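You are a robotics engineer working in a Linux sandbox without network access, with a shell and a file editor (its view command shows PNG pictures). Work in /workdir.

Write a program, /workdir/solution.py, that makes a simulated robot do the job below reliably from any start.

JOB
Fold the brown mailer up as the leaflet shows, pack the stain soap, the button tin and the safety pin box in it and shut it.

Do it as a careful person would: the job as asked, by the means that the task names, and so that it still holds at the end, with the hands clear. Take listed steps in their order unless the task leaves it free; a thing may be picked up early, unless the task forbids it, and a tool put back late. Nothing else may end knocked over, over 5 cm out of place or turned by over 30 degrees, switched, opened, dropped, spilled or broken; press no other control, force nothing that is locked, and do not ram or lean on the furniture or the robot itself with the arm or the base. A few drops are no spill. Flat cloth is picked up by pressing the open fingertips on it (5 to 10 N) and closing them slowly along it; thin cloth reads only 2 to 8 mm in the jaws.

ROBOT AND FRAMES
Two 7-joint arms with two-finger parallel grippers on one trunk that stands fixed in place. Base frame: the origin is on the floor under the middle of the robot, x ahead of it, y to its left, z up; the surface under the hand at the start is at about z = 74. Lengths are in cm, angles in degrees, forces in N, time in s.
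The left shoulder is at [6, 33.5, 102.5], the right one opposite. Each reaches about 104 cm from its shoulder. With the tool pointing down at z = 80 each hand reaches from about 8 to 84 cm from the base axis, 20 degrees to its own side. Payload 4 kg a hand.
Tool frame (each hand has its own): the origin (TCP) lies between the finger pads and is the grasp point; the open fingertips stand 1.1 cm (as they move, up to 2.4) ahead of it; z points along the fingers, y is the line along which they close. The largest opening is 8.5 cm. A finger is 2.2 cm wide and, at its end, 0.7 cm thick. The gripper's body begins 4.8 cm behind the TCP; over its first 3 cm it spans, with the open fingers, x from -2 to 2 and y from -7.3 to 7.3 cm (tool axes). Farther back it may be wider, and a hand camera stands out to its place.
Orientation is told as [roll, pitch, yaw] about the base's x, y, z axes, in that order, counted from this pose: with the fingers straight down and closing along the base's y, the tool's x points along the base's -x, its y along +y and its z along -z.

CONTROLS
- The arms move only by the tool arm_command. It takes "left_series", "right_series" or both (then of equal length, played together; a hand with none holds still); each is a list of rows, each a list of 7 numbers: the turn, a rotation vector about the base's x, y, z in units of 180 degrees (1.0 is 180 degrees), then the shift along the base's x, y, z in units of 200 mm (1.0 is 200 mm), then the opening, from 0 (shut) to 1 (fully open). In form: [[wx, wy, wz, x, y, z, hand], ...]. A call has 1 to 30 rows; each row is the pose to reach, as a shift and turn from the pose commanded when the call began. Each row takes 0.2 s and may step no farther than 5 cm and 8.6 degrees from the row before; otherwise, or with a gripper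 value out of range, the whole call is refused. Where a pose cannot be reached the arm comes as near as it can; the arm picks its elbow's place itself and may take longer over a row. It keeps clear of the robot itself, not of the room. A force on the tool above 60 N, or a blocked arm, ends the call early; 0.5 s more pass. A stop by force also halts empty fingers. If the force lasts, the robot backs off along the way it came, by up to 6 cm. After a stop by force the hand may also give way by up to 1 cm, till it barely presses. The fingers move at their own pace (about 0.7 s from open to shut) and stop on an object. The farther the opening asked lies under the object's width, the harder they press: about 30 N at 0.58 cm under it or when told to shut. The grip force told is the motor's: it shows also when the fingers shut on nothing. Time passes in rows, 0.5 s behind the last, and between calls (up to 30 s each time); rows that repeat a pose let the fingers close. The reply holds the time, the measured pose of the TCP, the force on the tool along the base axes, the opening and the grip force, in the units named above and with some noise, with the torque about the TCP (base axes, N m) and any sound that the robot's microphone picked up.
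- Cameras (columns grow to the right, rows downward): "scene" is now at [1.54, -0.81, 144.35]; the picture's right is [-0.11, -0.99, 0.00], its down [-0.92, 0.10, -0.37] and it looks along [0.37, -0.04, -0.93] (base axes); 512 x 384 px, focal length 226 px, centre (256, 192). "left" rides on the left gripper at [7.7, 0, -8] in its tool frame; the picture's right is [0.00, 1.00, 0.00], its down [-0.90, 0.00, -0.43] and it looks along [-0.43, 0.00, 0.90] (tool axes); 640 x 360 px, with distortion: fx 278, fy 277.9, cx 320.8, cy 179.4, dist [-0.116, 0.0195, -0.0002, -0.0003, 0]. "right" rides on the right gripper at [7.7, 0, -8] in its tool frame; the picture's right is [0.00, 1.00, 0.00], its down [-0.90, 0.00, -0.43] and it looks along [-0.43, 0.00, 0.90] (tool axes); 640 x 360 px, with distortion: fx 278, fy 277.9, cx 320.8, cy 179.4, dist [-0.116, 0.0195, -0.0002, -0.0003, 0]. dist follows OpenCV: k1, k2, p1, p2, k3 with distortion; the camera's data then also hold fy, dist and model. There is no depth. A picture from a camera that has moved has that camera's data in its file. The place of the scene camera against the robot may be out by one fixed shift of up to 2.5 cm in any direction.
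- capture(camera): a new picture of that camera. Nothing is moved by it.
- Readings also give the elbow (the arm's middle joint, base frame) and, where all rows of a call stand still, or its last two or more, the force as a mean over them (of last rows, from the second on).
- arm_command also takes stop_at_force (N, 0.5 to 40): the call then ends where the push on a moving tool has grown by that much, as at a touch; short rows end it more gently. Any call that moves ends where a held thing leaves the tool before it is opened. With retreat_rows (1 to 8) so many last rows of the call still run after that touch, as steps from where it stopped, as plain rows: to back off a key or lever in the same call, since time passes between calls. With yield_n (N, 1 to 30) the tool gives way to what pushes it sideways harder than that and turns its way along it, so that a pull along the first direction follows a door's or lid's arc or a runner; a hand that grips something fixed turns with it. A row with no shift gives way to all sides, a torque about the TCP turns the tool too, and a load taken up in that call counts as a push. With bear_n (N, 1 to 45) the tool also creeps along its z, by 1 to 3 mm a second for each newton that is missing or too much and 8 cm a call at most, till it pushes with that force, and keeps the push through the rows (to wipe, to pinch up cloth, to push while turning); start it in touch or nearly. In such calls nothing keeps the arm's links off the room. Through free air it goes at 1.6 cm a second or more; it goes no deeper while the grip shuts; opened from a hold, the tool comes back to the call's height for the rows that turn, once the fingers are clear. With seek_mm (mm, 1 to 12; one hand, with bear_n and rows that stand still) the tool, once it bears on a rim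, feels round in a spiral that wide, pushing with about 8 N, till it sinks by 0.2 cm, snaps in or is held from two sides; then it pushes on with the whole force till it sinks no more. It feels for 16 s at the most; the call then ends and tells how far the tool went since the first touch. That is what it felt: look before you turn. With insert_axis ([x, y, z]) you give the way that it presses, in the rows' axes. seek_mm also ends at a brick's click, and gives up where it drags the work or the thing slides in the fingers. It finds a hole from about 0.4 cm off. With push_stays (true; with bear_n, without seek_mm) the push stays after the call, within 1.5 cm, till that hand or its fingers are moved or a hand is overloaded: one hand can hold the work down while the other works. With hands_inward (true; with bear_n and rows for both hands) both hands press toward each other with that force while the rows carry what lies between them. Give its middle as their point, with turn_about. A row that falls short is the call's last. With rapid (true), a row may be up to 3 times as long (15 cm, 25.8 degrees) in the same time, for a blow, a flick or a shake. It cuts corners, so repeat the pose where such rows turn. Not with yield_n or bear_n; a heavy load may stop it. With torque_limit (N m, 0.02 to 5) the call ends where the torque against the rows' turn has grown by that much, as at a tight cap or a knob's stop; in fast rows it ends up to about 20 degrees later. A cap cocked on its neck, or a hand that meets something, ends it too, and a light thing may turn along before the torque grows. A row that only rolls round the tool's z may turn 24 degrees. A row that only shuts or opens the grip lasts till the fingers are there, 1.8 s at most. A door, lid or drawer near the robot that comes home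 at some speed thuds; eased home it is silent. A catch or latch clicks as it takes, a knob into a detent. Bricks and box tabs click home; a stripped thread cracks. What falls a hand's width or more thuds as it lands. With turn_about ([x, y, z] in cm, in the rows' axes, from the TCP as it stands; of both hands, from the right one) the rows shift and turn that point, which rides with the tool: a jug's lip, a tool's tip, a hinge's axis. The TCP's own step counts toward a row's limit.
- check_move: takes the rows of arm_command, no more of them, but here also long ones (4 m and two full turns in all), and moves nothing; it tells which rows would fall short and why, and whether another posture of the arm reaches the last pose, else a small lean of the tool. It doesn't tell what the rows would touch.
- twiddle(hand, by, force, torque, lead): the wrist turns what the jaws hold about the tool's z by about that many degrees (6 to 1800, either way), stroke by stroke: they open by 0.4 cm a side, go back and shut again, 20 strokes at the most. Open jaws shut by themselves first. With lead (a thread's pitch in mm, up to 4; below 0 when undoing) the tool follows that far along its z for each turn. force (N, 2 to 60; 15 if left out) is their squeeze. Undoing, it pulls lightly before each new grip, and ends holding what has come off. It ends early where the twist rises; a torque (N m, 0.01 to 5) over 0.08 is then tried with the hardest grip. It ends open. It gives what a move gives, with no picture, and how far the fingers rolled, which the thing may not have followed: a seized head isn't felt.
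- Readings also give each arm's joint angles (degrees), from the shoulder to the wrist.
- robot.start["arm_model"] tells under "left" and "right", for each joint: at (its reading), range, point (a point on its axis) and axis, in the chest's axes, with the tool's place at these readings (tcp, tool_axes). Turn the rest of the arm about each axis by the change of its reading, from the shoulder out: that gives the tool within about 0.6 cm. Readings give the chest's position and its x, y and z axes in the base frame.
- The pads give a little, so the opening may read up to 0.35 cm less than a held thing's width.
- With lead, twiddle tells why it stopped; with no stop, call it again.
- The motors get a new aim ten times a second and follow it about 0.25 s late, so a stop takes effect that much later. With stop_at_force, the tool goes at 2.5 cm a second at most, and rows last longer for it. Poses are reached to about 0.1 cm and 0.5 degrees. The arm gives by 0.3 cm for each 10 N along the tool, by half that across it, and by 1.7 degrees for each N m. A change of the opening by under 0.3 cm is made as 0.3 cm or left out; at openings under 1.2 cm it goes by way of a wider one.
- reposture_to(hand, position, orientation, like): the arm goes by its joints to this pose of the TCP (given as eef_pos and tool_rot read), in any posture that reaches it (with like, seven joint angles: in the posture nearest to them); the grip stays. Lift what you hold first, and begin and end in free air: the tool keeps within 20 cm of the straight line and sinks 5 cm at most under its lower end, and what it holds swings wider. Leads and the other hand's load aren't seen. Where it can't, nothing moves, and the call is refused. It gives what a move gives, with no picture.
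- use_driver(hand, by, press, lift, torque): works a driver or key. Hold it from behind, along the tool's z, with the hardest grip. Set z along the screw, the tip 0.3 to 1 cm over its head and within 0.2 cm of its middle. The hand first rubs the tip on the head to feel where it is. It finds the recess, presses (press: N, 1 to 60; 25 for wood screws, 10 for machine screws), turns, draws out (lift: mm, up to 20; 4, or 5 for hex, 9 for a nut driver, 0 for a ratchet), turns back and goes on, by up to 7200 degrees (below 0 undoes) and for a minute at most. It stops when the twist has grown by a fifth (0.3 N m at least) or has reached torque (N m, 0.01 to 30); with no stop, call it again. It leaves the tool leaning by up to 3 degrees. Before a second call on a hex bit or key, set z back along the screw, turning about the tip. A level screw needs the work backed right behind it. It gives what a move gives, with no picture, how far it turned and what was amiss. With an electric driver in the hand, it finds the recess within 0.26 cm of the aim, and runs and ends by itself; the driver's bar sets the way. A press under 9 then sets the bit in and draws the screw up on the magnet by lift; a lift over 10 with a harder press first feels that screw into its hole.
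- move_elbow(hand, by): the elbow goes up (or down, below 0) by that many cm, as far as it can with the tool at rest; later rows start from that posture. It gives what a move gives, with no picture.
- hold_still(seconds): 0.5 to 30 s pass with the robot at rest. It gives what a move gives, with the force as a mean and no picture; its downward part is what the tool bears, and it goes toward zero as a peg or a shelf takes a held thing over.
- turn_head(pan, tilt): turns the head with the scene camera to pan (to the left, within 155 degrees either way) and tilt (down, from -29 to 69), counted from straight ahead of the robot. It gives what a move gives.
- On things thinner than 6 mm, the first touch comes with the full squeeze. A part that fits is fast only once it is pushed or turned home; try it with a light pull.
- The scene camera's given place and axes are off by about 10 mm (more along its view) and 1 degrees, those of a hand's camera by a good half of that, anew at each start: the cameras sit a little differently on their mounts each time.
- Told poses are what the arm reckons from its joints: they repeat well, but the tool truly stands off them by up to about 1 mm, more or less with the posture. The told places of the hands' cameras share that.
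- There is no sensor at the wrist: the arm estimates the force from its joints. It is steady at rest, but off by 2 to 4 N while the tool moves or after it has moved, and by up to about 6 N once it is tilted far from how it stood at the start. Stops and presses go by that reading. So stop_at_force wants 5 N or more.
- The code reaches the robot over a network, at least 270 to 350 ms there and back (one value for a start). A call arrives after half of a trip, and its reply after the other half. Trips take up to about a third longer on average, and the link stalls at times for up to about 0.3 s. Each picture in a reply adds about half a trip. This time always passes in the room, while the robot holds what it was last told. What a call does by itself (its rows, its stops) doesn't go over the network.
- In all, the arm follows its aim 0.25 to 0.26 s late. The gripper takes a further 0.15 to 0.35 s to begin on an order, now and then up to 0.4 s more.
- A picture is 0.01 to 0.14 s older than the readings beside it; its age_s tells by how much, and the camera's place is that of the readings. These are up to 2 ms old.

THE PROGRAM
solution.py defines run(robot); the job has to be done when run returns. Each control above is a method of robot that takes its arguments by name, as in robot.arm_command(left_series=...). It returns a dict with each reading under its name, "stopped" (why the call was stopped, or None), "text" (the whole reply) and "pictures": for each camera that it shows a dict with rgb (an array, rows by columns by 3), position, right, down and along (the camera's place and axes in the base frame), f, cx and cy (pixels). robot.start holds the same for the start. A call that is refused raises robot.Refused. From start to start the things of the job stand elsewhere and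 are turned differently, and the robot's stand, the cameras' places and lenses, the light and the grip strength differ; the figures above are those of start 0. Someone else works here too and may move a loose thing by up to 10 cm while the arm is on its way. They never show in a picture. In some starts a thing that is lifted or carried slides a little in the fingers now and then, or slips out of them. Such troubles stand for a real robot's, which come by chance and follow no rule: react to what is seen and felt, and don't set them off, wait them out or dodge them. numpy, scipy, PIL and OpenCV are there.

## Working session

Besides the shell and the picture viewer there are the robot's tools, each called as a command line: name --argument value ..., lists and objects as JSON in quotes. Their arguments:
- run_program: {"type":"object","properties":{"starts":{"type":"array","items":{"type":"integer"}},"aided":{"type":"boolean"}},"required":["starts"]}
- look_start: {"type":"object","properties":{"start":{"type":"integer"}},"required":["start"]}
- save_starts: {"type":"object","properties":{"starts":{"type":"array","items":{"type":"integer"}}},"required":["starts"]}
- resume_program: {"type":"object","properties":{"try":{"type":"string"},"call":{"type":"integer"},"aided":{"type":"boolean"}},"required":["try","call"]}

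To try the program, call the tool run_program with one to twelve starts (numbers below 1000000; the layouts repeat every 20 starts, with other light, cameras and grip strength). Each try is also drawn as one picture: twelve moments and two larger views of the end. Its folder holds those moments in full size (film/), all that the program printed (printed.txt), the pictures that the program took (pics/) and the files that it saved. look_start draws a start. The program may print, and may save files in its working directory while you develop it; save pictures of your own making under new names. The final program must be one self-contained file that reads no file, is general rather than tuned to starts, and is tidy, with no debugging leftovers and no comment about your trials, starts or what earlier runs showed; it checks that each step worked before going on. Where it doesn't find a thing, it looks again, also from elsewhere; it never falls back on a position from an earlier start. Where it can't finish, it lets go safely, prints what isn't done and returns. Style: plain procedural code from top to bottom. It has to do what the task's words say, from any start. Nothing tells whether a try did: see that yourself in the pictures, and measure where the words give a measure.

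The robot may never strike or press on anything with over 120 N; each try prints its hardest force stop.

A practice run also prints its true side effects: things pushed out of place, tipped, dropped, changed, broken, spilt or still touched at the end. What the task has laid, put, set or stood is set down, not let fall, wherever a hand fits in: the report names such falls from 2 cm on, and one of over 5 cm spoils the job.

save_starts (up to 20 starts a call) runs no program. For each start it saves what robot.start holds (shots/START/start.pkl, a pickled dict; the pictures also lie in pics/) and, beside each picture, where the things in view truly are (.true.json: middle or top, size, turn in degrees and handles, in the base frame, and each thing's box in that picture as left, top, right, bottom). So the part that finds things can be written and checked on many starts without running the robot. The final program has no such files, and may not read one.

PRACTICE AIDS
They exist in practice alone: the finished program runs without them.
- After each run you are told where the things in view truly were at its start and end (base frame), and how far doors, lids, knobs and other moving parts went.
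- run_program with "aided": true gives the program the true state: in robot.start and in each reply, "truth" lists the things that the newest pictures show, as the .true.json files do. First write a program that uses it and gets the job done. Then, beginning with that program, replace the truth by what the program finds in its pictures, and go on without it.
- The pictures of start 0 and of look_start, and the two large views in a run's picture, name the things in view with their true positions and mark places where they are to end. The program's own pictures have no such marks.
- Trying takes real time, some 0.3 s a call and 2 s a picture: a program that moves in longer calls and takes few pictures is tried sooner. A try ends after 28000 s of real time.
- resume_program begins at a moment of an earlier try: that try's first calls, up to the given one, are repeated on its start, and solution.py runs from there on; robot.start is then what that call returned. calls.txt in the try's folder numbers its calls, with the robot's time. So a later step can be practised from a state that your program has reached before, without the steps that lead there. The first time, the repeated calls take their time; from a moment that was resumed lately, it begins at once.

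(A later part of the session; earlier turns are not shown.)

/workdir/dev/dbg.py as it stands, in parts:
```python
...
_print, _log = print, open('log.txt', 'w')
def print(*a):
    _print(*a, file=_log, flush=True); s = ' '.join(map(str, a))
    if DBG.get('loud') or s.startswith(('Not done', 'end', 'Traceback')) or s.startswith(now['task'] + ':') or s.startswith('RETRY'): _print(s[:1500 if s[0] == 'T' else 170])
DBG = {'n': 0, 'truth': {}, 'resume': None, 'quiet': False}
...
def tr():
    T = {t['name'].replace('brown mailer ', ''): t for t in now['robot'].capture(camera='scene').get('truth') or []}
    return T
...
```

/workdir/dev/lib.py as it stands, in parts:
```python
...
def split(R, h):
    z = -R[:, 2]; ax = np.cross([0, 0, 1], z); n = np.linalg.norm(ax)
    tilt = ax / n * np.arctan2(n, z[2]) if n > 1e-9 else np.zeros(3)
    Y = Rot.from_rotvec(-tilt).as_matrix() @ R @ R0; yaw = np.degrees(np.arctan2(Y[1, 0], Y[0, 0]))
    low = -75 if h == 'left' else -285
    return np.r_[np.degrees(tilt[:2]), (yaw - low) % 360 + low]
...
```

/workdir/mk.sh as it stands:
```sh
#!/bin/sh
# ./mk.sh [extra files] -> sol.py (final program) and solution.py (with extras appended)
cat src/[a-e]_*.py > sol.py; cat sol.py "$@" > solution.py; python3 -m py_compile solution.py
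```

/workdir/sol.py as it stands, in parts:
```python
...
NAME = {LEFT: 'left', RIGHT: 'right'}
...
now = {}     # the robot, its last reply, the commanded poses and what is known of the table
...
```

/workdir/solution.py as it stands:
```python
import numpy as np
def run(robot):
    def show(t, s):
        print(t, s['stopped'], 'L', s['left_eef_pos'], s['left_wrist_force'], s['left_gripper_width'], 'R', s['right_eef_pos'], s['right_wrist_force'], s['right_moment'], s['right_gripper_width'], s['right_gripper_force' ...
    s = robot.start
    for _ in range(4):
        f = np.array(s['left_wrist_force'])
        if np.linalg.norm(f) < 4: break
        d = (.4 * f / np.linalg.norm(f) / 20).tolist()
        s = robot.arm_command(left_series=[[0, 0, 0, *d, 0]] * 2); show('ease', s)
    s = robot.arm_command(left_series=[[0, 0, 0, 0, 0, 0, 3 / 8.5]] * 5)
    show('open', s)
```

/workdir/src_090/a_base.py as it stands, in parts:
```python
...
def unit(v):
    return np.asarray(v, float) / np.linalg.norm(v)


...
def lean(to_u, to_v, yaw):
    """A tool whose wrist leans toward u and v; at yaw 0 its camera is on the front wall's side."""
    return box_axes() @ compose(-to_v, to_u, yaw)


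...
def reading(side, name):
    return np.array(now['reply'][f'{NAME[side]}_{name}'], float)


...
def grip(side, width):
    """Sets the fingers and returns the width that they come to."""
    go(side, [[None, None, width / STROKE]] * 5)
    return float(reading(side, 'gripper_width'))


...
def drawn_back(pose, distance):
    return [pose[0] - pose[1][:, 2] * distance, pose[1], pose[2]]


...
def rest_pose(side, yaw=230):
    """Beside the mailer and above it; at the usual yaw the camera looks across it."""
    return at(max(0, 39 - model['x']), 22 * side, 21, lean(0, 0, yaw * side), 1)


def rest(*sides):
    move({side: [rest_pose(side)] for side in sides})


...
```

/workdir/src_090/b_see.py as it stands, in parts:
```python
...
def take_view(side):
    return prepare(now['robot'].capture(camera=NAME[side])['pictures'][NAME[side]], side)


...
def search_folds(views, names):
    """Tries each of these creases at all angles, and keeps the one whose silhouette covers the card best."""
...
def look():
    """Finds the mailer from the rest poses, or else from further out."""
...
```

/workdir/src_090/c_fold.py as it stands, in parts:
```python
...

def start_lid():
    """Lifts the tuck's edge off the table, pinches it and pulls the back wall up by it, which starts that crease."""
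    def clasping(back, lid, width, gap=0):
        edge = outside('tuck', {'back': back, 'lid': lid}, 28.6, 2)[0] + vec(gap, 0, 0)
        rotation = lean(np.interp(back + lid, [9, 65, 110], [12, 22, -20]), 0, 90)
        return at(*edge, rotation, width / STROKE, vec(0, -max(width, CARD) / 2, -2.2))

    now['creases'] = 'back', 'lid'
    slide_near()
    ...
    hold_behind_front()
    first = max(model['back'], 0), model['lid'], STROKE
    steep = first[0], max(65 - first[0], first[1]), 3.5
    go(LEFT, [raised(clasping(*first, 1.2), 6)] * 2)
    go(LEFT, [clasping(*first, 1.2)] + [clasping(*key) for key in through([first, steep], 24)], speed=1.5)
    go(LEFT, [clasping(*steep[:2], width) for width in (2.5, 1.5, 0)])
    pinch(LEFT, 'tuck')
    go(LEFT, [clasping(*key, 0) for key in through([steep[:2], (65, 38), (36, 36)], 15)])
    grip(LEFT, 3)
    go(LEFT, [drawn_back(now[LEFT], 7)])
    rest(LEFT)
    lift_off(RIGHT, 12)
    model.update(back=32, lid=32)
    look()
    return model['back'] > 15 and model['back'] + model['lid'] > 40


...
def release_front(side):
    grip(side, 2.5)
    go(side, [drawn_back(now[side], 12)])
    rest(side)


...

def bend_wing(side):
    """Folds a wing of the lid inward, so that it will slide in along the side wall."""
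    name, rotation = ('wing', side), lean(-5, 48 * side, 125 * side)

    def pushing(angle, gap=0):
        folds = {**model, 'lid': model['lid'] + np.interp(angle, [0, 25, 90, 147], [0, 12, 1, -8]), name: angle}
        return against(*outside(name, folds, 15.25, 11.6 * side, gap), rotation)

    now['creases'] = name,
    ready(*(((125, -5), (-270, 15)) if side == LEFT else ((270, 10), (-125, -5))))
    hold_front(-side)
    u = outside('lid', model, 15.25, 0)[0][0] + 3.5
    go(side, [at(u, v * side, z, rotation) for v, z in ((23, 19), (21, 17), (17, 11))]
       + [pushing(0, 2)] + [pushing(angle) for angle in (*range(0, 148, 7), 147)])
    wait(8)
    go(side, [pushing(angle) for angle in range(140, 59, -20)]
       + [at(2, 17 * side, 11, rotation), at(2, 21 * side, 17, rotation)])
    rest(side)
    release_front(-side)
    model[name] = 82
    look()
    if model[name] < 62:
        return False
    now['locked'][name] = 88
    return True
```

```bash
cd /workdir
PYTHONPATH=. python3 - <<'EOF'
from dev.ed import *
sub(C,'''def start_lid():''','''def slacken(side):
    """Gives way to the pull on a hand, so that the card does not snap back when it is let go."""
    for _ in range(4):
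        pull = reading(side, 'wrist_force')
        if np.linalg.norm(pull) < 5:
            return
        go(side, [[now[side][0] + .4 * unit(pull), None, None]] * 2)


def start_lid():''')
sub(C,'''    grip(LEFT, 3)
    go(LEFT, [drawn_back(now[LEFT], 7)])''','''    slacken(LEFT)
    grip(LEFT, 3)
    go(LEFT, [drawn_back(now[LEFT], 7)])''')
sub(C,'''def bend_wing(side):''','''def wing_angle(side):
    """Measures a wing from straight above, where it shows against the table as far as it sticks out."""
    go(side, [at(3, 15 * side, 23, lean(0, 0, 90 * side), 1)])
    above = take_view(side)
    rest(side)
    model['wing', side] = 82
    look()
    model['wing', side] = 82
    search_folds([above], [('wing', side)])
    return model['wing', side]


def bend_wing(side):''')
sub(C,'''       + [at(2, 17 * side, 11, rotation), at(2, 21 * side, 17, rotation)])
    rest(side)
    release_front(-side)
    model[name] = 82
    look()
    if model[name] < 62:
        return False''','''       + [at(2, 17 * side, 11, rotation), at(2, 21 * side, 17, rotation), rest_pose(side, 90)])
    release_front(-side)
    if wing_angle(side) < 62:
        return False''')
EOF
python3 - <<'EOF'
import glob,re,collections
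# last report line of each task in the aided logs
out=collections.defaultdict(list)
for f in sorted(glob.glob('runs/088*/log.txt')+glob.glob('runs/083*/log.txt')):
    task=None; M={}; 
    lines=open(f).read().split('\n'); 
    for l in lines+['x @0 t=0']:
        m=re.match(r'^(\w[\w ]*) @\d+ t=',l)
        if m or l.startswith('RETRY'):
            if task: out[task].append(dict(M))
            if m: task=m[1]
        elif '|' in l:
            for k,v in re.findall(r'([A-Za-z]+)(-?\d+)',l.split('|')[1]): M[k]=int(v)
            sh=re.search(r'sh([\d.]+)',l); M['sh']=int(100*float(sh[1]))
K={'lifting the lid':'B L','creasing the front wall':'F','folding the back wall':'B','folding the front wall':'F','folding the left ears':'lfe lbe','folding the right ears':'rfe rbe','raising the right wall':'ro rt','raising the left wall':'lo lt','rolling the right wall':'ro','rolling the left wall':'lo','bending the tuck':'T','bending the right wing':'rw','bending the left wing':'lw','shutting the lid':'L'}
for t,ks in K.items():
    for k in ks.split()+['sh']:
        v=sorted(m.get(k,0) for m in out[t]); print(f'{t:26}{k:4}',v[:7],'...',v[len(v)//2],v[-1])
EOF
```

```text
lifting the lid           B    [24, 25, 25, 25, 26, 26, 26] ... 27 28
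lifting the lid           L    [20, 21, 21, 21, 21, 21, 22] ... 23 25
lifting the lid           sh   [89, 89, 90, 90, 90, 91, 91] ... 93 97
creasing the front wall   F    [15, 16, 16, 16, 17, 17, 17] ... 17 21
creasing the front wall   sh   [86, 89, 90, 90, 90, 91, 91] ... 93 97
folding the back wall     B    [72, 72, 72, 72, 73, 73, 73] ... 73 74
folding the back wall     sh   [88, 90, 91, 92, 92, 92, 92] ... 94 96
folding the front wall    F    [79, 80, 80, 80, 80, 80, 80] ... 80 81
folding the front wall    sh   [92, 92, 93, 93, 93, 94, 94] ... 95 96
folding the left ears     lfe  [82, 82, 83, 83, 83, 83, 83] ... 84 86
folding the left ears     lbe  [83, 83, 83, 83, 83, 83, 83] ... 84 85
folding the left ears     sh   [90, 92, 92, 92, 92, 93, 93] ... 94 96
folding the right ears    rfe  [83, 84, 84, 84, 84, 84, 84] ... 88 96
folding the right ears    rbe  [83, 83, 83, 83, 83, 83, 83] ... 84 90
folding the right ears    sh   [90, 91, 92, 93, 93, 93, 93] ... 94 97
raising the right wall    ro   [36, 37, 37, 37, 37, 37, 38] ... 39 41
raising the right wall    rt   [32, 33, 33, 33, 33, 33, 34] ... 35 40
raising the right wall    sh   [89, 90, 92, 92, 92, 92, 92] ... 93 96
raising the left wall     lo   [36, 36, 37, 37, 37, 37, 37] ... 38 40
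raising the left wall     lt   [34, 35, 35, 35, 35, 35, 35] ... 35 89
raising the left wall     sh   [88, 88, 88, 89, 89, 90, 91] ... 92 95
rolling the right wall    ro   [87, 88, 88, 89, 89, 89, 89] ... 90 91
rolling the right wall    sh   [13, 86, 90, 90, 92, 93, 94] ... 95 97
rolling the left wall     lo   [86, 87, 88, 88, 89, 89, 89] ... 90 92
rolling the left wall     sh   [90, 91, 92, 92, 93, 93, 93] ... 94 96
bending the tuck          T    [76, 76, 76, 76, 77, 77, 77] ... 77 78
bending the tuck          sh   [78, 78, 81, 82, 83, 84, 85] ... 89 93
bending the right wing    rw   [83, 83, 83, 83, 83, 84, 84] ... 84 96
bending the right wing    sh   [85, 88, 90, 90, 91, 91, 91] ... 93 97
bending the left wing     lw   [66, 77, 77, 83, 83, 83, 83] ... 83 89
bending the left wing     sh   [87, 89, 90, 90, 91, 91, 93] ... 94 97
shutting the lid          L    [83, 83, 83, 84, 84, 84, 85] ... 89 91
shutting the lid          sh   [92, 93, 94, 96, 96, 96, 96] ... 97 98
```

```bash
cd /workdir; cat > dev/x2.py <<'EOF'
DBG.update(last='packing the stain soap')
_wa, _bw, _sl = wing_angle, bend_wing, slacken
def wing_angle(side):
    a = _wa(side); t = tr().get(f'{NAME[side]} lid wing')
    _print(f"wing {NAME[side]} seen {a} true {t and round(t['now'])}")
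    return a
def bend_wing(side):
    now['creases'] = ('wing', side),
    wing_angle(side)
    return _bw(side)
def slacken(side):
    f = reading(side, 'wrist_force'); n = DBG['n']; _sl(side)
    _print('slacken', f, '->', reading(side, 'wrist_force'), DBG['n'] - n)
EOF
./mk.sh dev/dbg.py dev/x2.py
```

```text
(no output)
```

run_program --starts '[98,90,72,106]' --aided true

```text
start 98: the program ran to its end; ended at 1014 s after 361 calls; force stops 0; side effects: none; picture: runs/097_start98/film.png
truly, at the start (base frame, cm): brown mailer middle [39.8, 20.8, 74.1], turned -112.0 degrees; stain soap middle [45.0, -23.5, 75.7], turned -14.0 degrees; brown mailer inside top [40.2, 20.7, 74.3], turned -112.0 degrees; button tin middle [42.2, -32.1, 75.7], turned -18.0 degrees; safety pin box middle [47.6, -15.4, 75.7], turned -23.0 degrees; brown mailer back wall middle [48.0, 17.5, 74.1], turned to -0.0 degrees (shut 90.0, open 0.0); brown mailer right back ear middle [43.6, 6.9, 74.1], turned to 0.0 degrees (shut 90.0, open 0.0); goods board middle [45.0, -23.5, 74.4], turned -18.0 degrees; brown mailer right outer wall middle [35.2, 9.2, 74.1], turned to -0.0 degrees (shut 90.0, open 0.0); brown mailer front wall middle [31.7, 24.1, 74.1], turned to 0.0 degrees (shut 90.0, open 0.0); brown mailer lid middle [56.0, 14.3, 74.1], turned to -0.0 degrees (shut 90.0, open 0.0); brown mailer left back ear middle [52.2, 28.3, 74.1], turned to 0.0 degrees (shut 90.0, open 0.0); brown mailer right wall top middle [33.9, 6.0, 74.1], turned to 0.0 degrees (shut 90.0, open 0.0); brown mailer left outer wall middle [44.5, 32.4, 74.1], turned to -0.0 degrees (shut 90.0, open 0.0); brown mailer right front ear middle [27.5, 13.4, 74.1], turned to -0.0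 degrees (shut 90.0, open 0.0); brown mailer right lid wing middle [52.1, 4.5, 74.1], turned to 0.0 degrees (shut 90.0, open 0.0)
truly, at the end (base frame, cm): brown mailer middle [38.8, 10.0, 74.1], turned -91.0 degrees; stain soap middle [45.0, -23.5, 75.7], turned -14.0 degrees; brown mailer inside top [39.2, 10.0, 74.3], turned -91.0 degrees; button tin middle [42.2, -32.1, 75.7], turned -18.0 degrees; safety pin box middle [47.6, -15.4, 75.7], turned -23.0 degrees; brown mailer left lid wing middle [43.8, 18.2, 86.4], turned to 89.7 degrees (shut 90.0, open 0.0); brown mailer right lid wing middle [43.6, 1.6, 86.4], turned to 86.7 degrees (shut 90.0, open 0.0); brown mailer left wall top middle [38.9, 19.0, 80.5], turned to 90.1 degrees (shut 90.0, open 0.0); brown mailer right wall top middle [38.7, 1.0, 80.5], turned to 86.7 degrees (shut 90.0, open 0.0); brown mailer left outer wall middle [38.9, 19.4, 77.3], turned to 89.6 degrees (shut 90.0, open 0.0); brown mailer right outer wall middle [38.7, 0.7, 77.3], turned to 89.6 degrees (shut 90.0, open 0.0); brown mailer tuck flap middle [44.9, 10.0, 92.5], turned to 73.6 degrees (shut 90.0, open 0.0); brown mailer left inner wall middle [38.9, 18.7, 77.4], turned to 89.3 degrees (shut 90.0, open 0.0); brown mailer left front ear middle [35.7, 19.1, 77.2], turned to 89.5 degrees (shut 90.0, open 0.0); brown mailer right inner wall middle [38.7, 1.4, 77.4], turned to 92.6 degrees (shut 90.0, open 0.0); brown mailer right back ear middle [41.9, 1.0, 77.2], turned to 89.5 degrees (shut 90.0, open 0.0)
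truly, parts that move: brown mailer back wall turns from 90 (shut) to 0 (open) degrees: -0 at the start, -0 to 136.2 on the way, 89.3 at the end; brown mailer right back ear turns from 90 (shut) to 0 (open) degrees: 0 at the start, -3.3 to 143.4 on the way, 89.5 at the end; brown mailer right outer wall turns from 90 (shut) to 0 (open) degrees: -0 at the start, -0.2 to 90.4 on the way, 89.6 at the end; brown mailer front wall turns from 90 (shut) to 0 (open) degrees: 0 at the start, 0 to 136.5 on the way, 90.1 at the end; brown mailer lid turns from 90 (shut) to 0 (open) degrees: -0 at the start, -38 to 45.7 on the way, -14.1 at the end; brown mailer left back ear turns from 90 (shut) to 0 (open) degrees: 0 at the start, -3.3 to 145.3 on the way, 89.5 at the end; brown mailer right wall top turns from 90 (shut) to 0 (open) degrees: 0 at the start, 0 to 98.9 on the way, 86.7 at the end; brown mailer left outer wall turns from 90 (shut) to 0 (open) degrees: -0 at the start, -0.1 to 90.4 on the way, 89.6 at the end
slacken [-6.9  0.6 -9.6] -> [-1.5  1.8 -1.3] 2
wing right seen -6 true -13
wing right seen 90 true 87
wing left seen 0 true 0
wing left seen 84 true 90
end @361 t=1012

start 90: the program ran to its end; ended at 1103 s after 382 calls; force stops 0; side effects: none; picture: runs/097_start90/film.png
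truly, at the start (base frame, cm): brown mailer middle [43.7, 26.6, 74.1], turned -122.0 degrees; stain soap middle [48.4, -17.4, 75.7], turned 22.0 degrees; brown mailer inside top [44.0, 26.4, 74.3], turned -122.0 degrees; button tin middle [51.1, -25.9, 75.7], turned 18.0 degrees; safety pin box middle [45.8, -9.3, 75.7], turned 13.0 degrees; goods board middle [48.4, -17.4, 74.4], turned 18.0 degrees; brown mailer back wall middle [51.2, 22.0, 74.1], turned to -0.0 degrees (shut 90.0, open 0.0); brown mailer left outer wall middle [50.2, 37.3, 74.1], turned to -0.0 degrees (shut 90.0, open 0.0); brown mailer left back ear middle [57.1, 31.8, 74.1], turned to 0.0 degrees (shut 90.0, open 0.0); brown mailer front wall middle [36.2, 31.2, 74.1], turned to 0.0 degrees (shut 90.0, open 0.0); brown mailer left wall top middle [52.1, 40.2, 74.1], turned to 0.0 degrees (shut 90.0, open 0.0); brown mailer left front ear middle [42.3, 41.0, 74.1], turned to -0.0 degrees (shut 90.0, open 0.0); brown mailer right outer wall middle [37.1, 16.0, 74.1], turned to -0.0 degrees (shut 90.0, open 0.0); brown mailer right back ear middle [45.0, 12.3, 74.1], turned to 0.0 degrees (shut 90.0, open 0.0); brown mailer lid middle [58.5, 17.4, 74.1], turned to -0.0 degrees (shut 90.0, open 0.0); brown mailer left lid wing middle [64.1, 26.4, 74.1], turned to 0.0 degrees (shut 90.0, open 0.0)
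truly, at the end (base frame, cm): brown mailer middle [42.8, 11.6, 74.1], turned -90.0 degrees; stain soap middle [48.4, -17.4, 75.7], turned 22.0 degrees; brown mailer inside top [43.2, 11.6, 74.3], turned -90.0 degrees; button tin middle [51.1, -25.9, 75.7], turned 18.0 degrees; safety pin box middle [45.8, -9.3, 75.7], turned 13.0 degrees; brown mailer left lid wing middle [47.7, 19.8, 86.4], turned to 89.6 degrees (shut 90.0, open 0.0); brown mailer right lid wing middle [47.7, 3.3, 86.4], turned to 88.4 degrees (shut 90.0, open 0.0); brown mailer left wall top middle [42.9, 20.6, 80.5], turned to 89.9 degrees (shut 90.0, open 0.0); brown mailer right wall top middle [42.8, 2.6, 80.5], turned to 85.9 degrees (shut 90.0, open 0.0); brown mailer left outer wall middle [42.9, 20.9, 77.3], turned to 89.6 degrees (shut 90.0, open 0.0); brown mailer right outer wall middle [42.8, 2.2, 77.3], turned to 89.6 degrees (shut 90.0, open 0.0); brown mailer tuck flap middle [48.9, 11.6, 92.5], turned to 73.6 degrees (shut 90.0, open 0.0); brown mailer left inner wall middle [42.9, 20.2, 77.4], turned to 89.4 degrees (shut 90.0, open 0.0); brown mailer right inner wall middle [42.8, 2.9, 77.4], turned to 93.4 degrees (shut 90.0, open 0.0); brown mailer left front ear middle [39.7, 20.6, 77.2], turned to 89.5 degrees (shut 90.0, open 0.0); brown mailer right back ear middle [46.0, 2.6, 77.2], turned to 89.5 degrees (shut 90.0, open 0.0)
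truly, parts that move: brown mailer back wall turns from 90 (shut) to 0 (open) degrees: -0 at the start, -0 to 136.7 on the way, 89.5 at the end; brown mailer left outer wall turns from 90 (shut) to 0 (open) degrees: -0 at the start, -0.1 to 90.4 on the way, 89.6 at the end; brown mailer left back ear turns from 90 (shut) to 0 (open) degrees: 0 at the start, -4 to 148 on the way, 89.5 at the end; brown mailer front wall turns from 90 (shut) to 0 (open) degrees: 0 at the start, 0 to 136.3 on the way, 89.9 at the end; brown mailer left wall top turns from 90 (shut) to 0 (open) degrees: 0 at the start, 0 to 99.5 on the way, 89.9 at the end; brown mailer left front ear turns from 90 (shut) to 0 (open) degrees: -0 at the start, -3.4 to 148.1 on the way, 89.5 at the end; brown mailer right outer wall turns from 90 (shut) to 0 (open) degrees: -0 at the start, -0.1 to 90.4 on the way, 89.6 at the end; brown mailer right back ear turns from 90 (shut) to 0 (open) degrees: 0 at the start, -4 to 144.3 on the way, 89.5 at the end
slacken [-6.2 -0.8 -9.1] -> [0.6 0.5 1.2] 3
wing right seen -6 true -13
wing right seen 90 true 88
wing left seen 6 true 0
wing left seen 84 true 90
end @382 t=1101

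start 72: the program ran to its end; ended at 1048 s after 371 calls; force stops 0; side effects: none; picture: runs/097_start72/film.png
truly, at the start (base frame, cm): brown mailer middle [34.3, 19.8, 74.1], turned -83.0 degrees; stain soap middle [47.8, -19.1, 75.7], turned 65.0 degrees; brown mailer inside top [34.7, 19.8, 74.3], turned -83.0 degrees; button tin middle [55.7, -23.4, 75.7], turned 61.0 degrees; safety pin box middle [40.4, -15.1, 75.7], turned 56.0 degrees; goods board middle [47.8, -19.1, 74.4], turned 61.0 degrees; brown mailer back wall middle [43.0, 20.9, 74.1], turned to -0.0 degrees (shut 90.0, open 0.0); brown mailer right back ear middle [44.3, 9.4, 74.1], turned to 0.0 degrees (shut 90.0, open 0.0); brown mailer lid middle [51.6, 21.9, 74.1], turned to -0.0 degrees (shut 90.0, open 0.0); brown mailer right lid wing middle [52.9, 11.5, 74.1], turned to 0.0 degrees (shut 90.0, open 0.0); brown mailer right outer wall middle [35.8, 7.4, 74.1], turned to -0.0 degrees (shut 90.0, open 0.0); brown mailer right inner wall middle [36.7, 0.5, 74.1], turned to 0.0 degrees (shut 90.0, open 0.0); brown mailer right wall top middle [36.2, 3.9, 74.1], turned to 0.0 degrees (shut 90.0, open 0.0); brown mailer left back ear middle [41.5, 32.3, 74.1], turned to 0.0 degrees (shut 90.0, open 0.0); brown mailer front wall middle [25.6, 18.7, 74.1], turned to -0.0 degrees (shut 90.0, open 0.0); brown mailer left lid wing middle [50.3, 32.4, 74.1], turned to 0.0 degrees (shut 90.0, open 0.0)
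truly, at the end (base frame, cm): brown mailer middle [42.7, 10.1, 74.1], turned -90.0 degrees; stain soap middle [47.8, -19.1, 75.7], turned 65.0 degrees; button tin middle [55.7, -23.4, 75.7], turned 61.0 degrees; safety pin box middle [40.4, -15.1, 75.7], turned 56.0 degrees; brown mailer right lid wing middle [47.2, 1.8, 86.3], turned to 87.6 degrees (shut 90.0, open 0.0); brown mailer left lid wing middle [47.0, 18.3, 86.3], turned to 90.2 degrees (shut 90.0, open 0.0); brown mailer right wall top middle [42.8, 1.1, 80.5], turned to 84.7 degrees (shut 90.0, open 0.0); brown mailer left wall top middle [42.6, 19.1, 80.5], turned to 89.0 degrees (shut 90.0, open 0.0); brown mailer right outer wall middle [42.8, 0.7, 77.3], turned to 89.6 degrees (shut 90.0, open 0.0); brown mailer left outer wall middle [42.6, 19.4, 77.3], turned to 89.6 degrees (shut 90.0, open 0.0); brown mailer tuck flap middle [47.8, 10.1, 92.5], turned to 73.1 degrees (shut 90.0, open 0.0); brown mailer right inner wall middle [42.7, 1.5, 77.4], turned to 94.7 degrees (shut 90.0, open 0.0); brown mailer left inner wall middle [42.6, 18.7, 77.4], turned to 90.3 degrees (shut 90.0, open 0.0); brown mailer right back ear middle [45.9, 1.1, 77.2], turned to 89.5 degrees (shut 90.0, open 0.0); brown mailer left back ear middle [45.8, 19.1, 77.2], turned to 89.5 degrees (shut 90.0, open 0.0); brown mailer right front ear middle [39.6, 1.1, 77.2], turned to 89.5 degrees (shut 90.0, open 0.0)
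truly, parts that move: brown mailer back wall turns from 90 (shut) to 0 (open) degrees: -0 at the start, -0 to 136.3 on the way, 89.4 at the end; brown mailer right back ear turns from 90 (shut) to 0 (open) degrees: 0 at the start, -3.4 to 145.4 on the way, 89.5 at the end; brown mailer lid turns from 90 (shut) to 0 (open) degrees: -0 at the start, -37.4 to 47.5 on the way, -9.5 at the end; brown mailer right lid wing turns from 90 (shut) to 0 (open) degrees: 0 at the start, -30 to 147.9 on the way, 87.6 at the end; brown mailer right outer wall turns from 90 (shut) to 0 (open) degrees: -0 at the start, -0.1 to 90.4 on the way, 89.6 at the end; brown mailer right inner wall turns from 90 (shut) to 0 (open) degrees: 0 at the start, 0 to 109.6 on the way, 94.7 at the end; brown mailer right wall top turns from 90 (shut) to 0 (open) degrees: 0 at the start, 0 to 98.8 on the way, 84.7 at the end; brown mailer left back ear turns from 90 (shut) to 0 (open) degrees: 0 at the start, -3.4 to 145.3 on the way, 89.5 at the end
slacken [-5.5  0.2 -8.7] -> [-1.1  0.8  0.2] 2
wing right seen -6 true -13
wing right seen 84 true 88
wing left seen 0 true 0
wing left seen 90 true 90
end @371 t=1046

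start 106: the program ran to its end; ended at 1150 s after 408 calls; force stops 0; side effects: none; picture: runs/097_start106/film.png
truly, at the start (base frame, cm): brown mailer middle [44.3, 23.7, 74.2], turned -120.0 degrees; stain soap middle [42.0, -6.6, 75.8], turned 100.0 degrees; brown mailer inside top [44.6, 23.5, 74.3], turned -120.0 degrees; button tin middle [50.9, -5.7, 75.8], turned 96.0 degrees; safety pin box middle [33.5, -7.5, 75.8], turned 91.0 degrees; brown mailer left outer wall middle [50.6, 34.5, 74.2], turned to -0.0 degrees (shut 90.0, open 0.0); brown mailer front wall middle [36.7, 28.1, 74.2], turned to 0.0 degrees (shut 90.0, open 0.0); brown mailer left front ear middle [42.6, 37.9, 74.2], turned to -0.0 degrees (shut 90.0, open 0.0); goods board middle [42.0, -6.6, 74.5], turned 96.0 degrees; brown mailer left wall top middle [52.3, 37.5, 74.2], turned to 0.0 degrees (shut 90.0, open 0.0); brown mailer back wall middle [51.9, 19.2, 74.2], turned to -0.0 degrees (shut 90.0, open 0.0); brown mailer left back ear middle [57.6, 29.3, 74.2], turned to -0.0 degrees (shut 90.0, open 0.0); brown mailer left inner wall middle [54.0, 40.4, 74.2], turned to 0.0 degrees (shut 90.0, open 0.0); brown mailer right lid wing middle [54.1, 5.8, 74.2], turned to -0.1 degrees (shut 90.0, open 0.0); brown mailer right outer wall middle [38.0, 12.8, 74.2], turned to 0.0 degrees (shut 90.0, open 0.0); brown mailer right front ear middle [31.0, 18.1, 74.2], turned to -0.0 degrees (shut 90.0, open 0.0)
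truly, at the end (base frame, cm): brown mailer middle [42.9, 16.6, 74.1], turned -89.0 degrees; stain soap middle [41.5, -5.8, 75.7], turned 104.0 degrees; brown mailer inside top [43.3, 16.6, 74.3], turned -89.0 degrees; button tin middle [50.4, -4.3, 75.7], turned 100.0 degrees; safety pin box middle [33.1, -7.3, 75.7], turned 95.0 degrees; brown mailer left lid wing middle [47.2, 24.8, 86.3], turned to 91.8 degrees (shut 90.0, open 0.0); brown mailer right lid wing middle [47.3, 8.3, 86.3], turned to 85.7 degrees (shut 90.0, open 0.0); brown mailer left wall top middle [42.9, 25.6, 80.5], turned to 89.9 degrees (shut 90.0, open 0.0); brown mailer right wall top middle [43.0, 7.6, 80.5], turned to 85.2 degrees (shut 90.0, open 0.0); goods board middle [41.5, -5.8, 74.4], turned 100.0 degrees; brown mailer left outer wall middle [42.8, 26.0, 77.3], turned to 89.6 degrees (shut 90.0, open 0.0); brown mailer tuck flap middle [47.9, 16.6, 92.5], turned to 73.3 degrees (shut 90.0, open 0.0); brown mailer right outer wall middle [43.0, 7.2, 77.3], turned to 89.6 degrees (shut 90.0, open 0.0); brown mailer left inner wall middle [42.9, 25.2, 77.4], turned to 89.4 degrees (shut 90.0, open 0.0); brown mailer left front ear middle [39.7, 25.6, 77.2], turned to 89.5 degrees (shut 90.0, open 0.0); brown mailer right inner wall middle [43.0, 8.0, 77.4], turned to 94.1 degrees (shut 90.0, open 0.0)
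truly, parts that move: brown mailer left outer wall turns from 90 (shut) to 0 (open) degrees: -0 at the start, -0.1 to 90.4 on the way, 89.6 at the end; brown mailer front wall turns from 90 (shut) to 0 (open) degrees: 0 at the start, 0 to 136.4 on the way, 89.9 at the end; brown mailer left front ear turns from 90 (shut) to 0 (open) degrees: -0 at the start, -3.5 to 147.9 on the way, 89.5 at the end; brown mailer left wall top turns from 90 (shut) to 0 (open) degrees: 0 at the start, 0 to 99.3 on the way, 89.9 at the end; brown mailer back wall turns from 90 (shut) to 0 (open) degrees: -0 at the start, -0 to 134.6 on the way, 89.3 at the end; brown mailer left back ear turns from 90 (shut) to 0 (open) degrees: -0 at the start, -0.7 to 146 on the way, 89.5 at the end; brown mailer left inner wall turns from 90 (shut) to 0 (open) degrees: 0 at the start, 0 to 108.9 on the way, 89.4 at the end; brown mailer right lid wing turns from 90 (shut) to 0 (open) degrees: -0.1 at the start, -30.4 to 146.7 on the way, 85.7 at the end
slacken [ -4.1   0.9 -10.6] -> [ 0.2 -0.9  1.2] 3
wing right seen -6 true -14
wing right seen 90 true 86
wing left seen 0 true 0
wing left seen 90 true 92
end @408 t=1147
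```

```bash
cd /workdir; ./mk.sh; cp -r src src_098; cmp sol.py solution.py && echo final; awk 'length>120' solution.py | wc -l; grep -n "print(\|open(\|DBG\|truth" solution.py; python3 -m pyflakes solution.py 2>&1 | head; diff -r src_090 src
```

```text
final
0
1594:            print(f'{task}: {trouble}')
1641:        print(f"Not done, from {now['task']} on: {trouble}")
python3.13: No module named pyflakes
diff -r src_090/c_fold.py src/c_fold.py
91a92,100
> def slacken(side):
>     """Gives way to the pull on a hand, so that the card does not snap back when it is let go."""
>     for _ in range(4):
>         pull = reading(side, 'wrist_force')
>         if np.linalg.norm(pull) < 5:
>             return
>         go(side, [[now[side][0] + .4 * unit(pull), None, None]] * 2)
> 
> 
116a126
>     slacken(LEFT)
477a488,499
> def wing_angle(side):
>     """Measures a wing from straight above, where it shows against the table as far as it sticks out."""
>     go(side, [at(3, 15 * side, 23, lean(0, 0, 90 * side), 1)])
>     above = take_view(side)
>     rest(side)
>     model['wing', side] = 82
>     look()
>     model['wing', side] = 82
>     search_folds([above], [('wing', side)])
>     return model['wing', side]
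> 
> 
494,495c516
<        + [at(2, 17 * side, 11, rotation), at(2, 21 * side, 17, rotation)])
<     rest(side)
---
>        + [at(2, 17 * side, 11, rotation), at(2, 21 * side, 17, rotation), rest_pose(side, 90)])
497,499c518
<     model[name] = 82
<     look()
<     if model[name] < 62:
---
>     if wing_angle(side) < 62:
```

run_program --starts '[130,131,132,133,134,135,136,137,138,139]' --aided false

```text
start 130: the program ran to its end; ended at 1359 s after 501 calls; force stops 0; side effects: none; picture: runs/098_start130/film.png
truly, at the start (base frame, cm): brown mailer middle [43.7, 26.6, 74.1], turned -122.0 degrees; stain soap middle [48.4, -17.4, 75.7], turned 22.0 degrees; brown mailer inside top [44.0, 26.4, 74.3], turned -122.0 degrees; button tin middle [51.1, -25.9, 75.7], turned 18.0 degrees; safety pin box middle [45.8, -9.3, 75.7], turned 13.0 degrees; goods board middle [48.4, -17.4, 74.4], turned 18.0 degrees; brown mailer back wall middle [51.2, 22.0, 74.1], turned to -0.0 degrees (shut 90.0, open 0.0); brown mailer left outer wall middle [50.2, 37.3, 74.1], turned to -0.0 degrees (shut 90.0, open 0.0); brown mailer left back ear middle [57.1, 31.8, 74.1], turned to 0.0 degrees (shut 90.0, open 0.0); brown mailer left wall top middle [52.1, 40.2, 74.1], turned to 0.0 degrees (shut 90.0, open 0.0); brown mailer front wall middle [36.2, 31.2, 74.1], turned to 0.0 degrees (shut 90.0, open 0.0); brown mailer left front ear middle [42.3, 41.0, 74.1], turned to -0.0 degrees (shut 90.0, open 0.0); brown mailer right lid wing middle [53.0, 8.5, 74.1], turned to 0.0 degrees (shut 90.0, open 0.0); brown mailer left inner wall middle [53.9, 43.1, 74.1], turned to 0.0 degrees (shut 90.0, open 0.0); brown mailer left lid wing middle [64.1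, 26.4, 74.1], turned to 0.0 degrees (shut 90.0, open 0.0); brown mailer lid middle [58.5, 17.4, 74.1], turned to -0.0 degrees (shut 90.0, open 0.0)
truly, at the end (base frame, cm): brown mailer left wall top middle [42.6, 21.0, 80.5], turned to 90.1 degrees (shut 90.0, open 0.0); brown mailer right wall top middle [42.8, 2.9, 80.5], turned to 86.3 degrees (shut 90.0, open 0.0); brown mailer left outer wall middle [42.6, 21.3, 77.3], turned to 89.6 degrees (shut 90.0, open 0.0); brown mailer right outer wall middle [42.8, 2.6, 77.3], turned to 89.6 degrees (shut 90.0, open 0.0); brown mailer left lid wing middle [42.7, 20.1, 78.0], turned to 91.2 degrees (shut 90.0, open 0.0); brown mailer right lid wing middle [42.8, 3.7, 78.0], turned to 89.0 degrees (shut 90.0, open 0.0); brown mailer left inner wall middle [42.6, 20.6, 77.4], turned to 89.2 degrees (shut 90.0, open 0.0); brown mailer right inner wall middle [42.8, 3.3, 77.4], turned to 93.0 degrees (shut 90.0, open 0.0); goods board middle [48.3, -17.4, 74.4], turned 18.0 degrees; brown mailer lid middle [42.7, 12.0, 80.3], turned to 90.4 degrees (shut 90.0, open 0.0); brown mailer back wall middle [48.3, 12.0, 77.3], turned to 91.2 degrees (shut 90.0, open 0.0); brown mailer front wall middle [37.0, 11.9, 77.3], turned to 89.2 degrees (shut 90.0, open 0.0); mailer leaflet middle [67.5, 59.0, 88.3], turned -90.0 degrees; orange t-shirt middle [42.1, 72.6, 77.7], its own corners (two of the hem, then the upper outer ends) [[42.6, 64.7, 74.6], [41.7, 71.9, 74.6], [51.9, 77.5, 74.6], [34.4, 67.1, 74.6]], the middle of its top edge [44.4, 81.0, 75.0], 20% lying open; dryer basket middle [43.0, 72.3, 78.5], turned 0.0 degrees
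truly, parts that move: brown mailer back wall turns from 90 (shut) to 0 (open) degrees: -0 at the start, -0 to 136.9 on the way, 91.2 at the end; brown mailer left outer wall turns from 90 (shut) to 0 (open) degrees: -0 at the start, -0.1 to 90.4 on the way, 89.6 at the end; brown mailer left back ear turns from 90 (shut) to 0 (open) degrees: 0 at the start, -4.3 to 147.4 on the way, 89.5 at the end; brown mailer left wall top turns from 90 (shut) to 0 (open) degrees: 0 at the start, 0 to 99.4 on the way, 90.1 at the end; brown mailer front wall turns from 90 (shut) to 0 (open) degrees: 0 at the start, 0 to 135.4 on the way, 89.2 at the end; brown mailer left front ear turns from 90 (shut) to 0 (open) degrees: -0 at the start, -1.9 to 148.2 on the way, 89.5 at the end; brown mailer right lid wing turns from 90 (shut) to 0 (open) degrees: 0 at the start, -29.9 to 149.7 on the way, 89 at the end; brown mailer left inner wall turns from 90 (shut) to 0 (open) degrees: 0 at the start, 0 to 109.9 on the way, 89.2 at the end
packing the safety pin box: stopped in row 14 (right hand): the held thing left the tool; the commanded pose is now the measured one

start 131: the program ran to its end; ended at 1319 s after 490 calls; force stops 0; side effects: none; picture: runs/098_start131/film.png
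truly, at the start (base frame, cm): brown mailer middle [46.3, 18.6, 74.1], turned -64.0 degrees; stain soap middle [52.4, -13.7, 75.7], turned -68.0 degrees; brown mailer inside top [46.7, 18.7, 74.3], turned -64.0 degrees; button tin middle [43.8, -16.4, 75.7], turned -72.0 degrees; safety pin box middle [60.4, -11.0, 75.7], turned -77.0 degrees; goods board middle [52.4, -13.7, 74.4], turned -72.0 degrees; brown mailer left back ear middle [49.0, 32.7, 74.1], turned to 0.0 degrees (shut 90.0, open 0.0); brown mailer left outer wall middle [40.8, 29.8, 74.1], turned to -0.0 degrees (shut 90.0, open 0.0); brown mailer back wall middle [54.2, 22.5, 74.1], turned to -0.0 degrees (shut 90.0, open 0.0); brown mailer left wall top middle [39.2, 32.9, 74.1], turned to 0.0 degrees (shut 90.0, open 0.0); brown mailer left inner wall middle [37.7, 36.0, 74.1], turned to 0.0 degrees (shut 90.0, open 0.0); brown mailer left lid wing middle [57.3, 35.7, 74.1], turned to 0.0 degrees (shut 90.0, open 0.0); brown mailer left front ear middle [33.4, 25.0, 74.1], turned to -0.0 degrees (shut 90.0, open 0.0); brown mailer lid middle [62.0, 26.3, 74.1], turned to -0.0 degrees (shut 90.0, open 0.0); brown mailer front wall middle [38.4, 14.7, 74.1], turned to 0.0 degrees (shut 90.0, open 0.0); brown mailer right inner wall middle [54.9, 1.1, 74.1], turned to 0.0 degrees (shut 90.0, open 0.0)
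truly, at the end (base frame, cm): brown mailer right wall top middle [43.1, 1.2, 80.5], turned to 87.6 degrees (shut 90.0, open 0.0); brown mailer left wall top middle [43.3, 19.3, 80.5], turned to 89.0 degrees (shut 90.0, open 0.0); brown mailer right outer wall middle [43.1, 0.9, 77.3], turned to 89.6 degrees (shut 90.0, open 0.0); brown mailer right lid wing middle [43.1, 2.0, 78.0], turned to 89.0 degrees (shut 90.0, open 0.0); brown mailer left outer wall middle [43.3, 19.6, 77.3], turned to 89.6 degrees (shut 90.0, open 0.0); brown mailer left lid wing middle [43.3, 18.5, 78.0], turned to 89.0 degrees (shut 90.0, open 0.0); brown mailer left inner wall middle [43.3, 18.9, 77.4], turned to 90.4 degrees (shut 90.0, open 0.0); goods board middle [52.4, -13.7, 74.4], turned -72.0 degrees; brown mailer lid middle [43.2, 10.2, 80.4], turned to 89.7 degrees (shut 90.0, open 0.0); brown mailer tuck flap middle [37.8, 10.3, 77.5], turned to 90.0 degrees (shut 90.0, open 0.0); brown mailer back wall middle [48.8, 10.2, 77.3], turned to 91.2 degrees (shut 90.0, open 0.0); brown mailer front wall middle [37.5, 10.3, 77.3], turned to 89.2 degrees (shut 90.0, open 0.0); mailer leaflet middle [67.5, 59.0, 88.3], turned -90.0 degrees; orange t-shirt middle [42.1, 72.6, 77.7], its own corners (two of the hem, then the upper outer ends) [[42.6, 64.7, 74.6], [41.7, 71.9, 74.6], [51.9, 77.5, 74.6], [34.4, 67.1, 74.6]], the middle of its top edge [44.4, 81.0, 75.0], 20% lying open; dryer basket middle [43.0, 72.3, 78.5], turned 0.0 degrees
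truly, parts that move: brown mailer left back ear turns from 90 (shut) to 0 (open) degrees: 0 at the start, -0.1 to 145.4 on the way, 89.5 at the end; brown mailer left outer wall turns from 90 (shut) to 0 (open) degrees: -0 at the start, -0.1 to 90.4 on the way, 89.6 at the end; brown mailer back wall turns from 90 (shut) to 0 (open) degrees: -0 at the start, -0 to 132.9 on the way, 91.2 at the end; brown mailer left wall top turns from 90 (shut) to 0 (open) degrees: 0 at the start, 0 to 99.7 on the way, 89 at the end; brown mailer left inner wall turns from 90 (shut) to 0 (open) degrees: 0 at the start, 0 to 109.3 on the way, 90.4 at the end; brown mailer left lid wing turns from 90 (shut) to 0 (open) degrees: 0 at the start, -0.1 to 149.8 on the way, 89 at the end; brown mailer left front ear turns from 90 (shut) to 0 (open) degrees: -0 at the start, -4.3 to 146.7 on the way, 89.5 at the end; brown mailer lid turns from 90 (shut) to 0 (open) degrees: -0 at the start, -33.6 to 89.7 on the way, 89.7 at the end
packing the stain soap: stopped in row 4 (right hand): the held thing left the tool; the commanded pose is now the measured one

start 132: the program ran to its end; ended at 1488 s after 543 calls; force stops 0; side effects: none; picture: runs/098_start132/film.png
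truly, at the start (base frame, cm): brown mailer middle [34.3, 19.8, 74.1], turned -83.0 degrees; stain soap middle [47.8, -19.1, 75.7], turned 65.0 degrees; brown mailer inside top [34.7, 19.8, 74.3], turned -83.0 degrees; button tin middle [55.7, -23.4, 75.7], turned 61.0 degrees; safety pin box middle [40.4, -15.1, 75.7], turned 56.0 degrees; goods board middle [47.8, -19.1, 74.4], turned 61.0 degrees; brown mailer lid middle [51.6, 21.9, 74.1], turned to -0.0 degrees (shut 90.0, open 0.0); brown mailer back wall middle [43.0, 20.9, 74.1], turned to -0.0 degrees (shut 90.0, open 0.0); brown mailer right lid wing middle [52.9, 11.5, 74.1], turned to 0.0 degrees (shut 90.0, open 0.0); brown mailer tuck flap middle [59.8, 22.9, 74.1], turned to -0.0 degrees (shut 90.0, open 0.0); brown mailer left lid wing middle [50.3, 32.4, 74.1], turned to 0.0 degrees (shut 90.0, open 0.0); brown mailer right back ear middle [44.3, 9.4, 74.1], turned to 0.0 degrees (shut 90.0, open 0.0); brown mailer left back ear middle [41.5, 32.3, 74.1], turned to 0.0 degrees (shut 90.0, open 0.0); brown mailer right inner wall middle [36.7, 0.5, 74.1], turned to 0.0 degrees (shut 90.0, open 0.0); brown mailer right outer wall middle [35.8, 7.4, 74.1], turned to -0.0 degrees (shut 90.0, open 0.0); brown mailer left outer wall middle [32.8, 32.2, 74.1], turned to -0.0 degrees (shut 90.0, open 0.0)
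truly, at the end (base frame, cm): brown mailer left wall top middle [43.0, 18.9, 80.5], turned to 89.5 degrees (shut 90.0, open 0.0); brown mailer right wall top middle [42.6, 0.8, 80.5], turned to 85.6 degrees (shut 90.0, open 0.0); brown mailer right outer wall middle [42.6, 0.5, 77.3], turned to 89.6 degrees (shut 90.0, open 0.0); brown mailer left outer wall middle [43.0, 19.2, 77.3], turned to 89.6 degrees (shut 90.0, open 0.0); brown mailer left lid wing middle [43.1, 18.1, 78.0], turned to 89.5 degrees (shut 90.0, open 0.0); brown mailer right lid wing middle [42.7, 1.6, 78.0], turned to 89.1 degrees (shut 90.0, open 0.0); brown mailer right inner wall middle [42.7, 1.2, 77.4], turned to 93.7 degrees (shut 90.0, open 0.0); brown mailer left inner wall middle [43.0, 18.5, 77.4], turned to 89.8 degrees (shut 90.0, open 0.0); goods board middle [47.8, -19.1, 74.4], turned 61.0 degrees; brown mailer lid middle [42.9, 9.8, 80.3], turned to 90.5 degrees (shut 90.0, open 0.0); brown mailer tuck flap middle [37.4, 10.0, 77.4], turned to 89.1 degrees (shut 90.0, open 0.0); brown mailer back wall middle [48.4, 9.7, 77.3], turned to 90.9 degrees (shut 90.0, open 0.0); brown mailer front wall middle [37.1, 10.0, 77.3], turned to 89.4 degrees (shut 90.0, open 0.0); mailer leaflet middle [67.5, 54.0, 88.3], turned -90.0 degrees; orange t-shirt middle [42.1, 67.6, 77.7], its own corners (two of the hem, then the upper outer ends) [[42.5, 59.7, 74.6], [41.7, 66.9, 74.6], [51.9, 72.5, 74.6], [34.4, 62.1, 74.6]], the middle of its top edge [44.4, 76.0, 75.0], 20% lying open; dryer basket middle [43.0, 67.3, 78.5], turned 0.0 degrees
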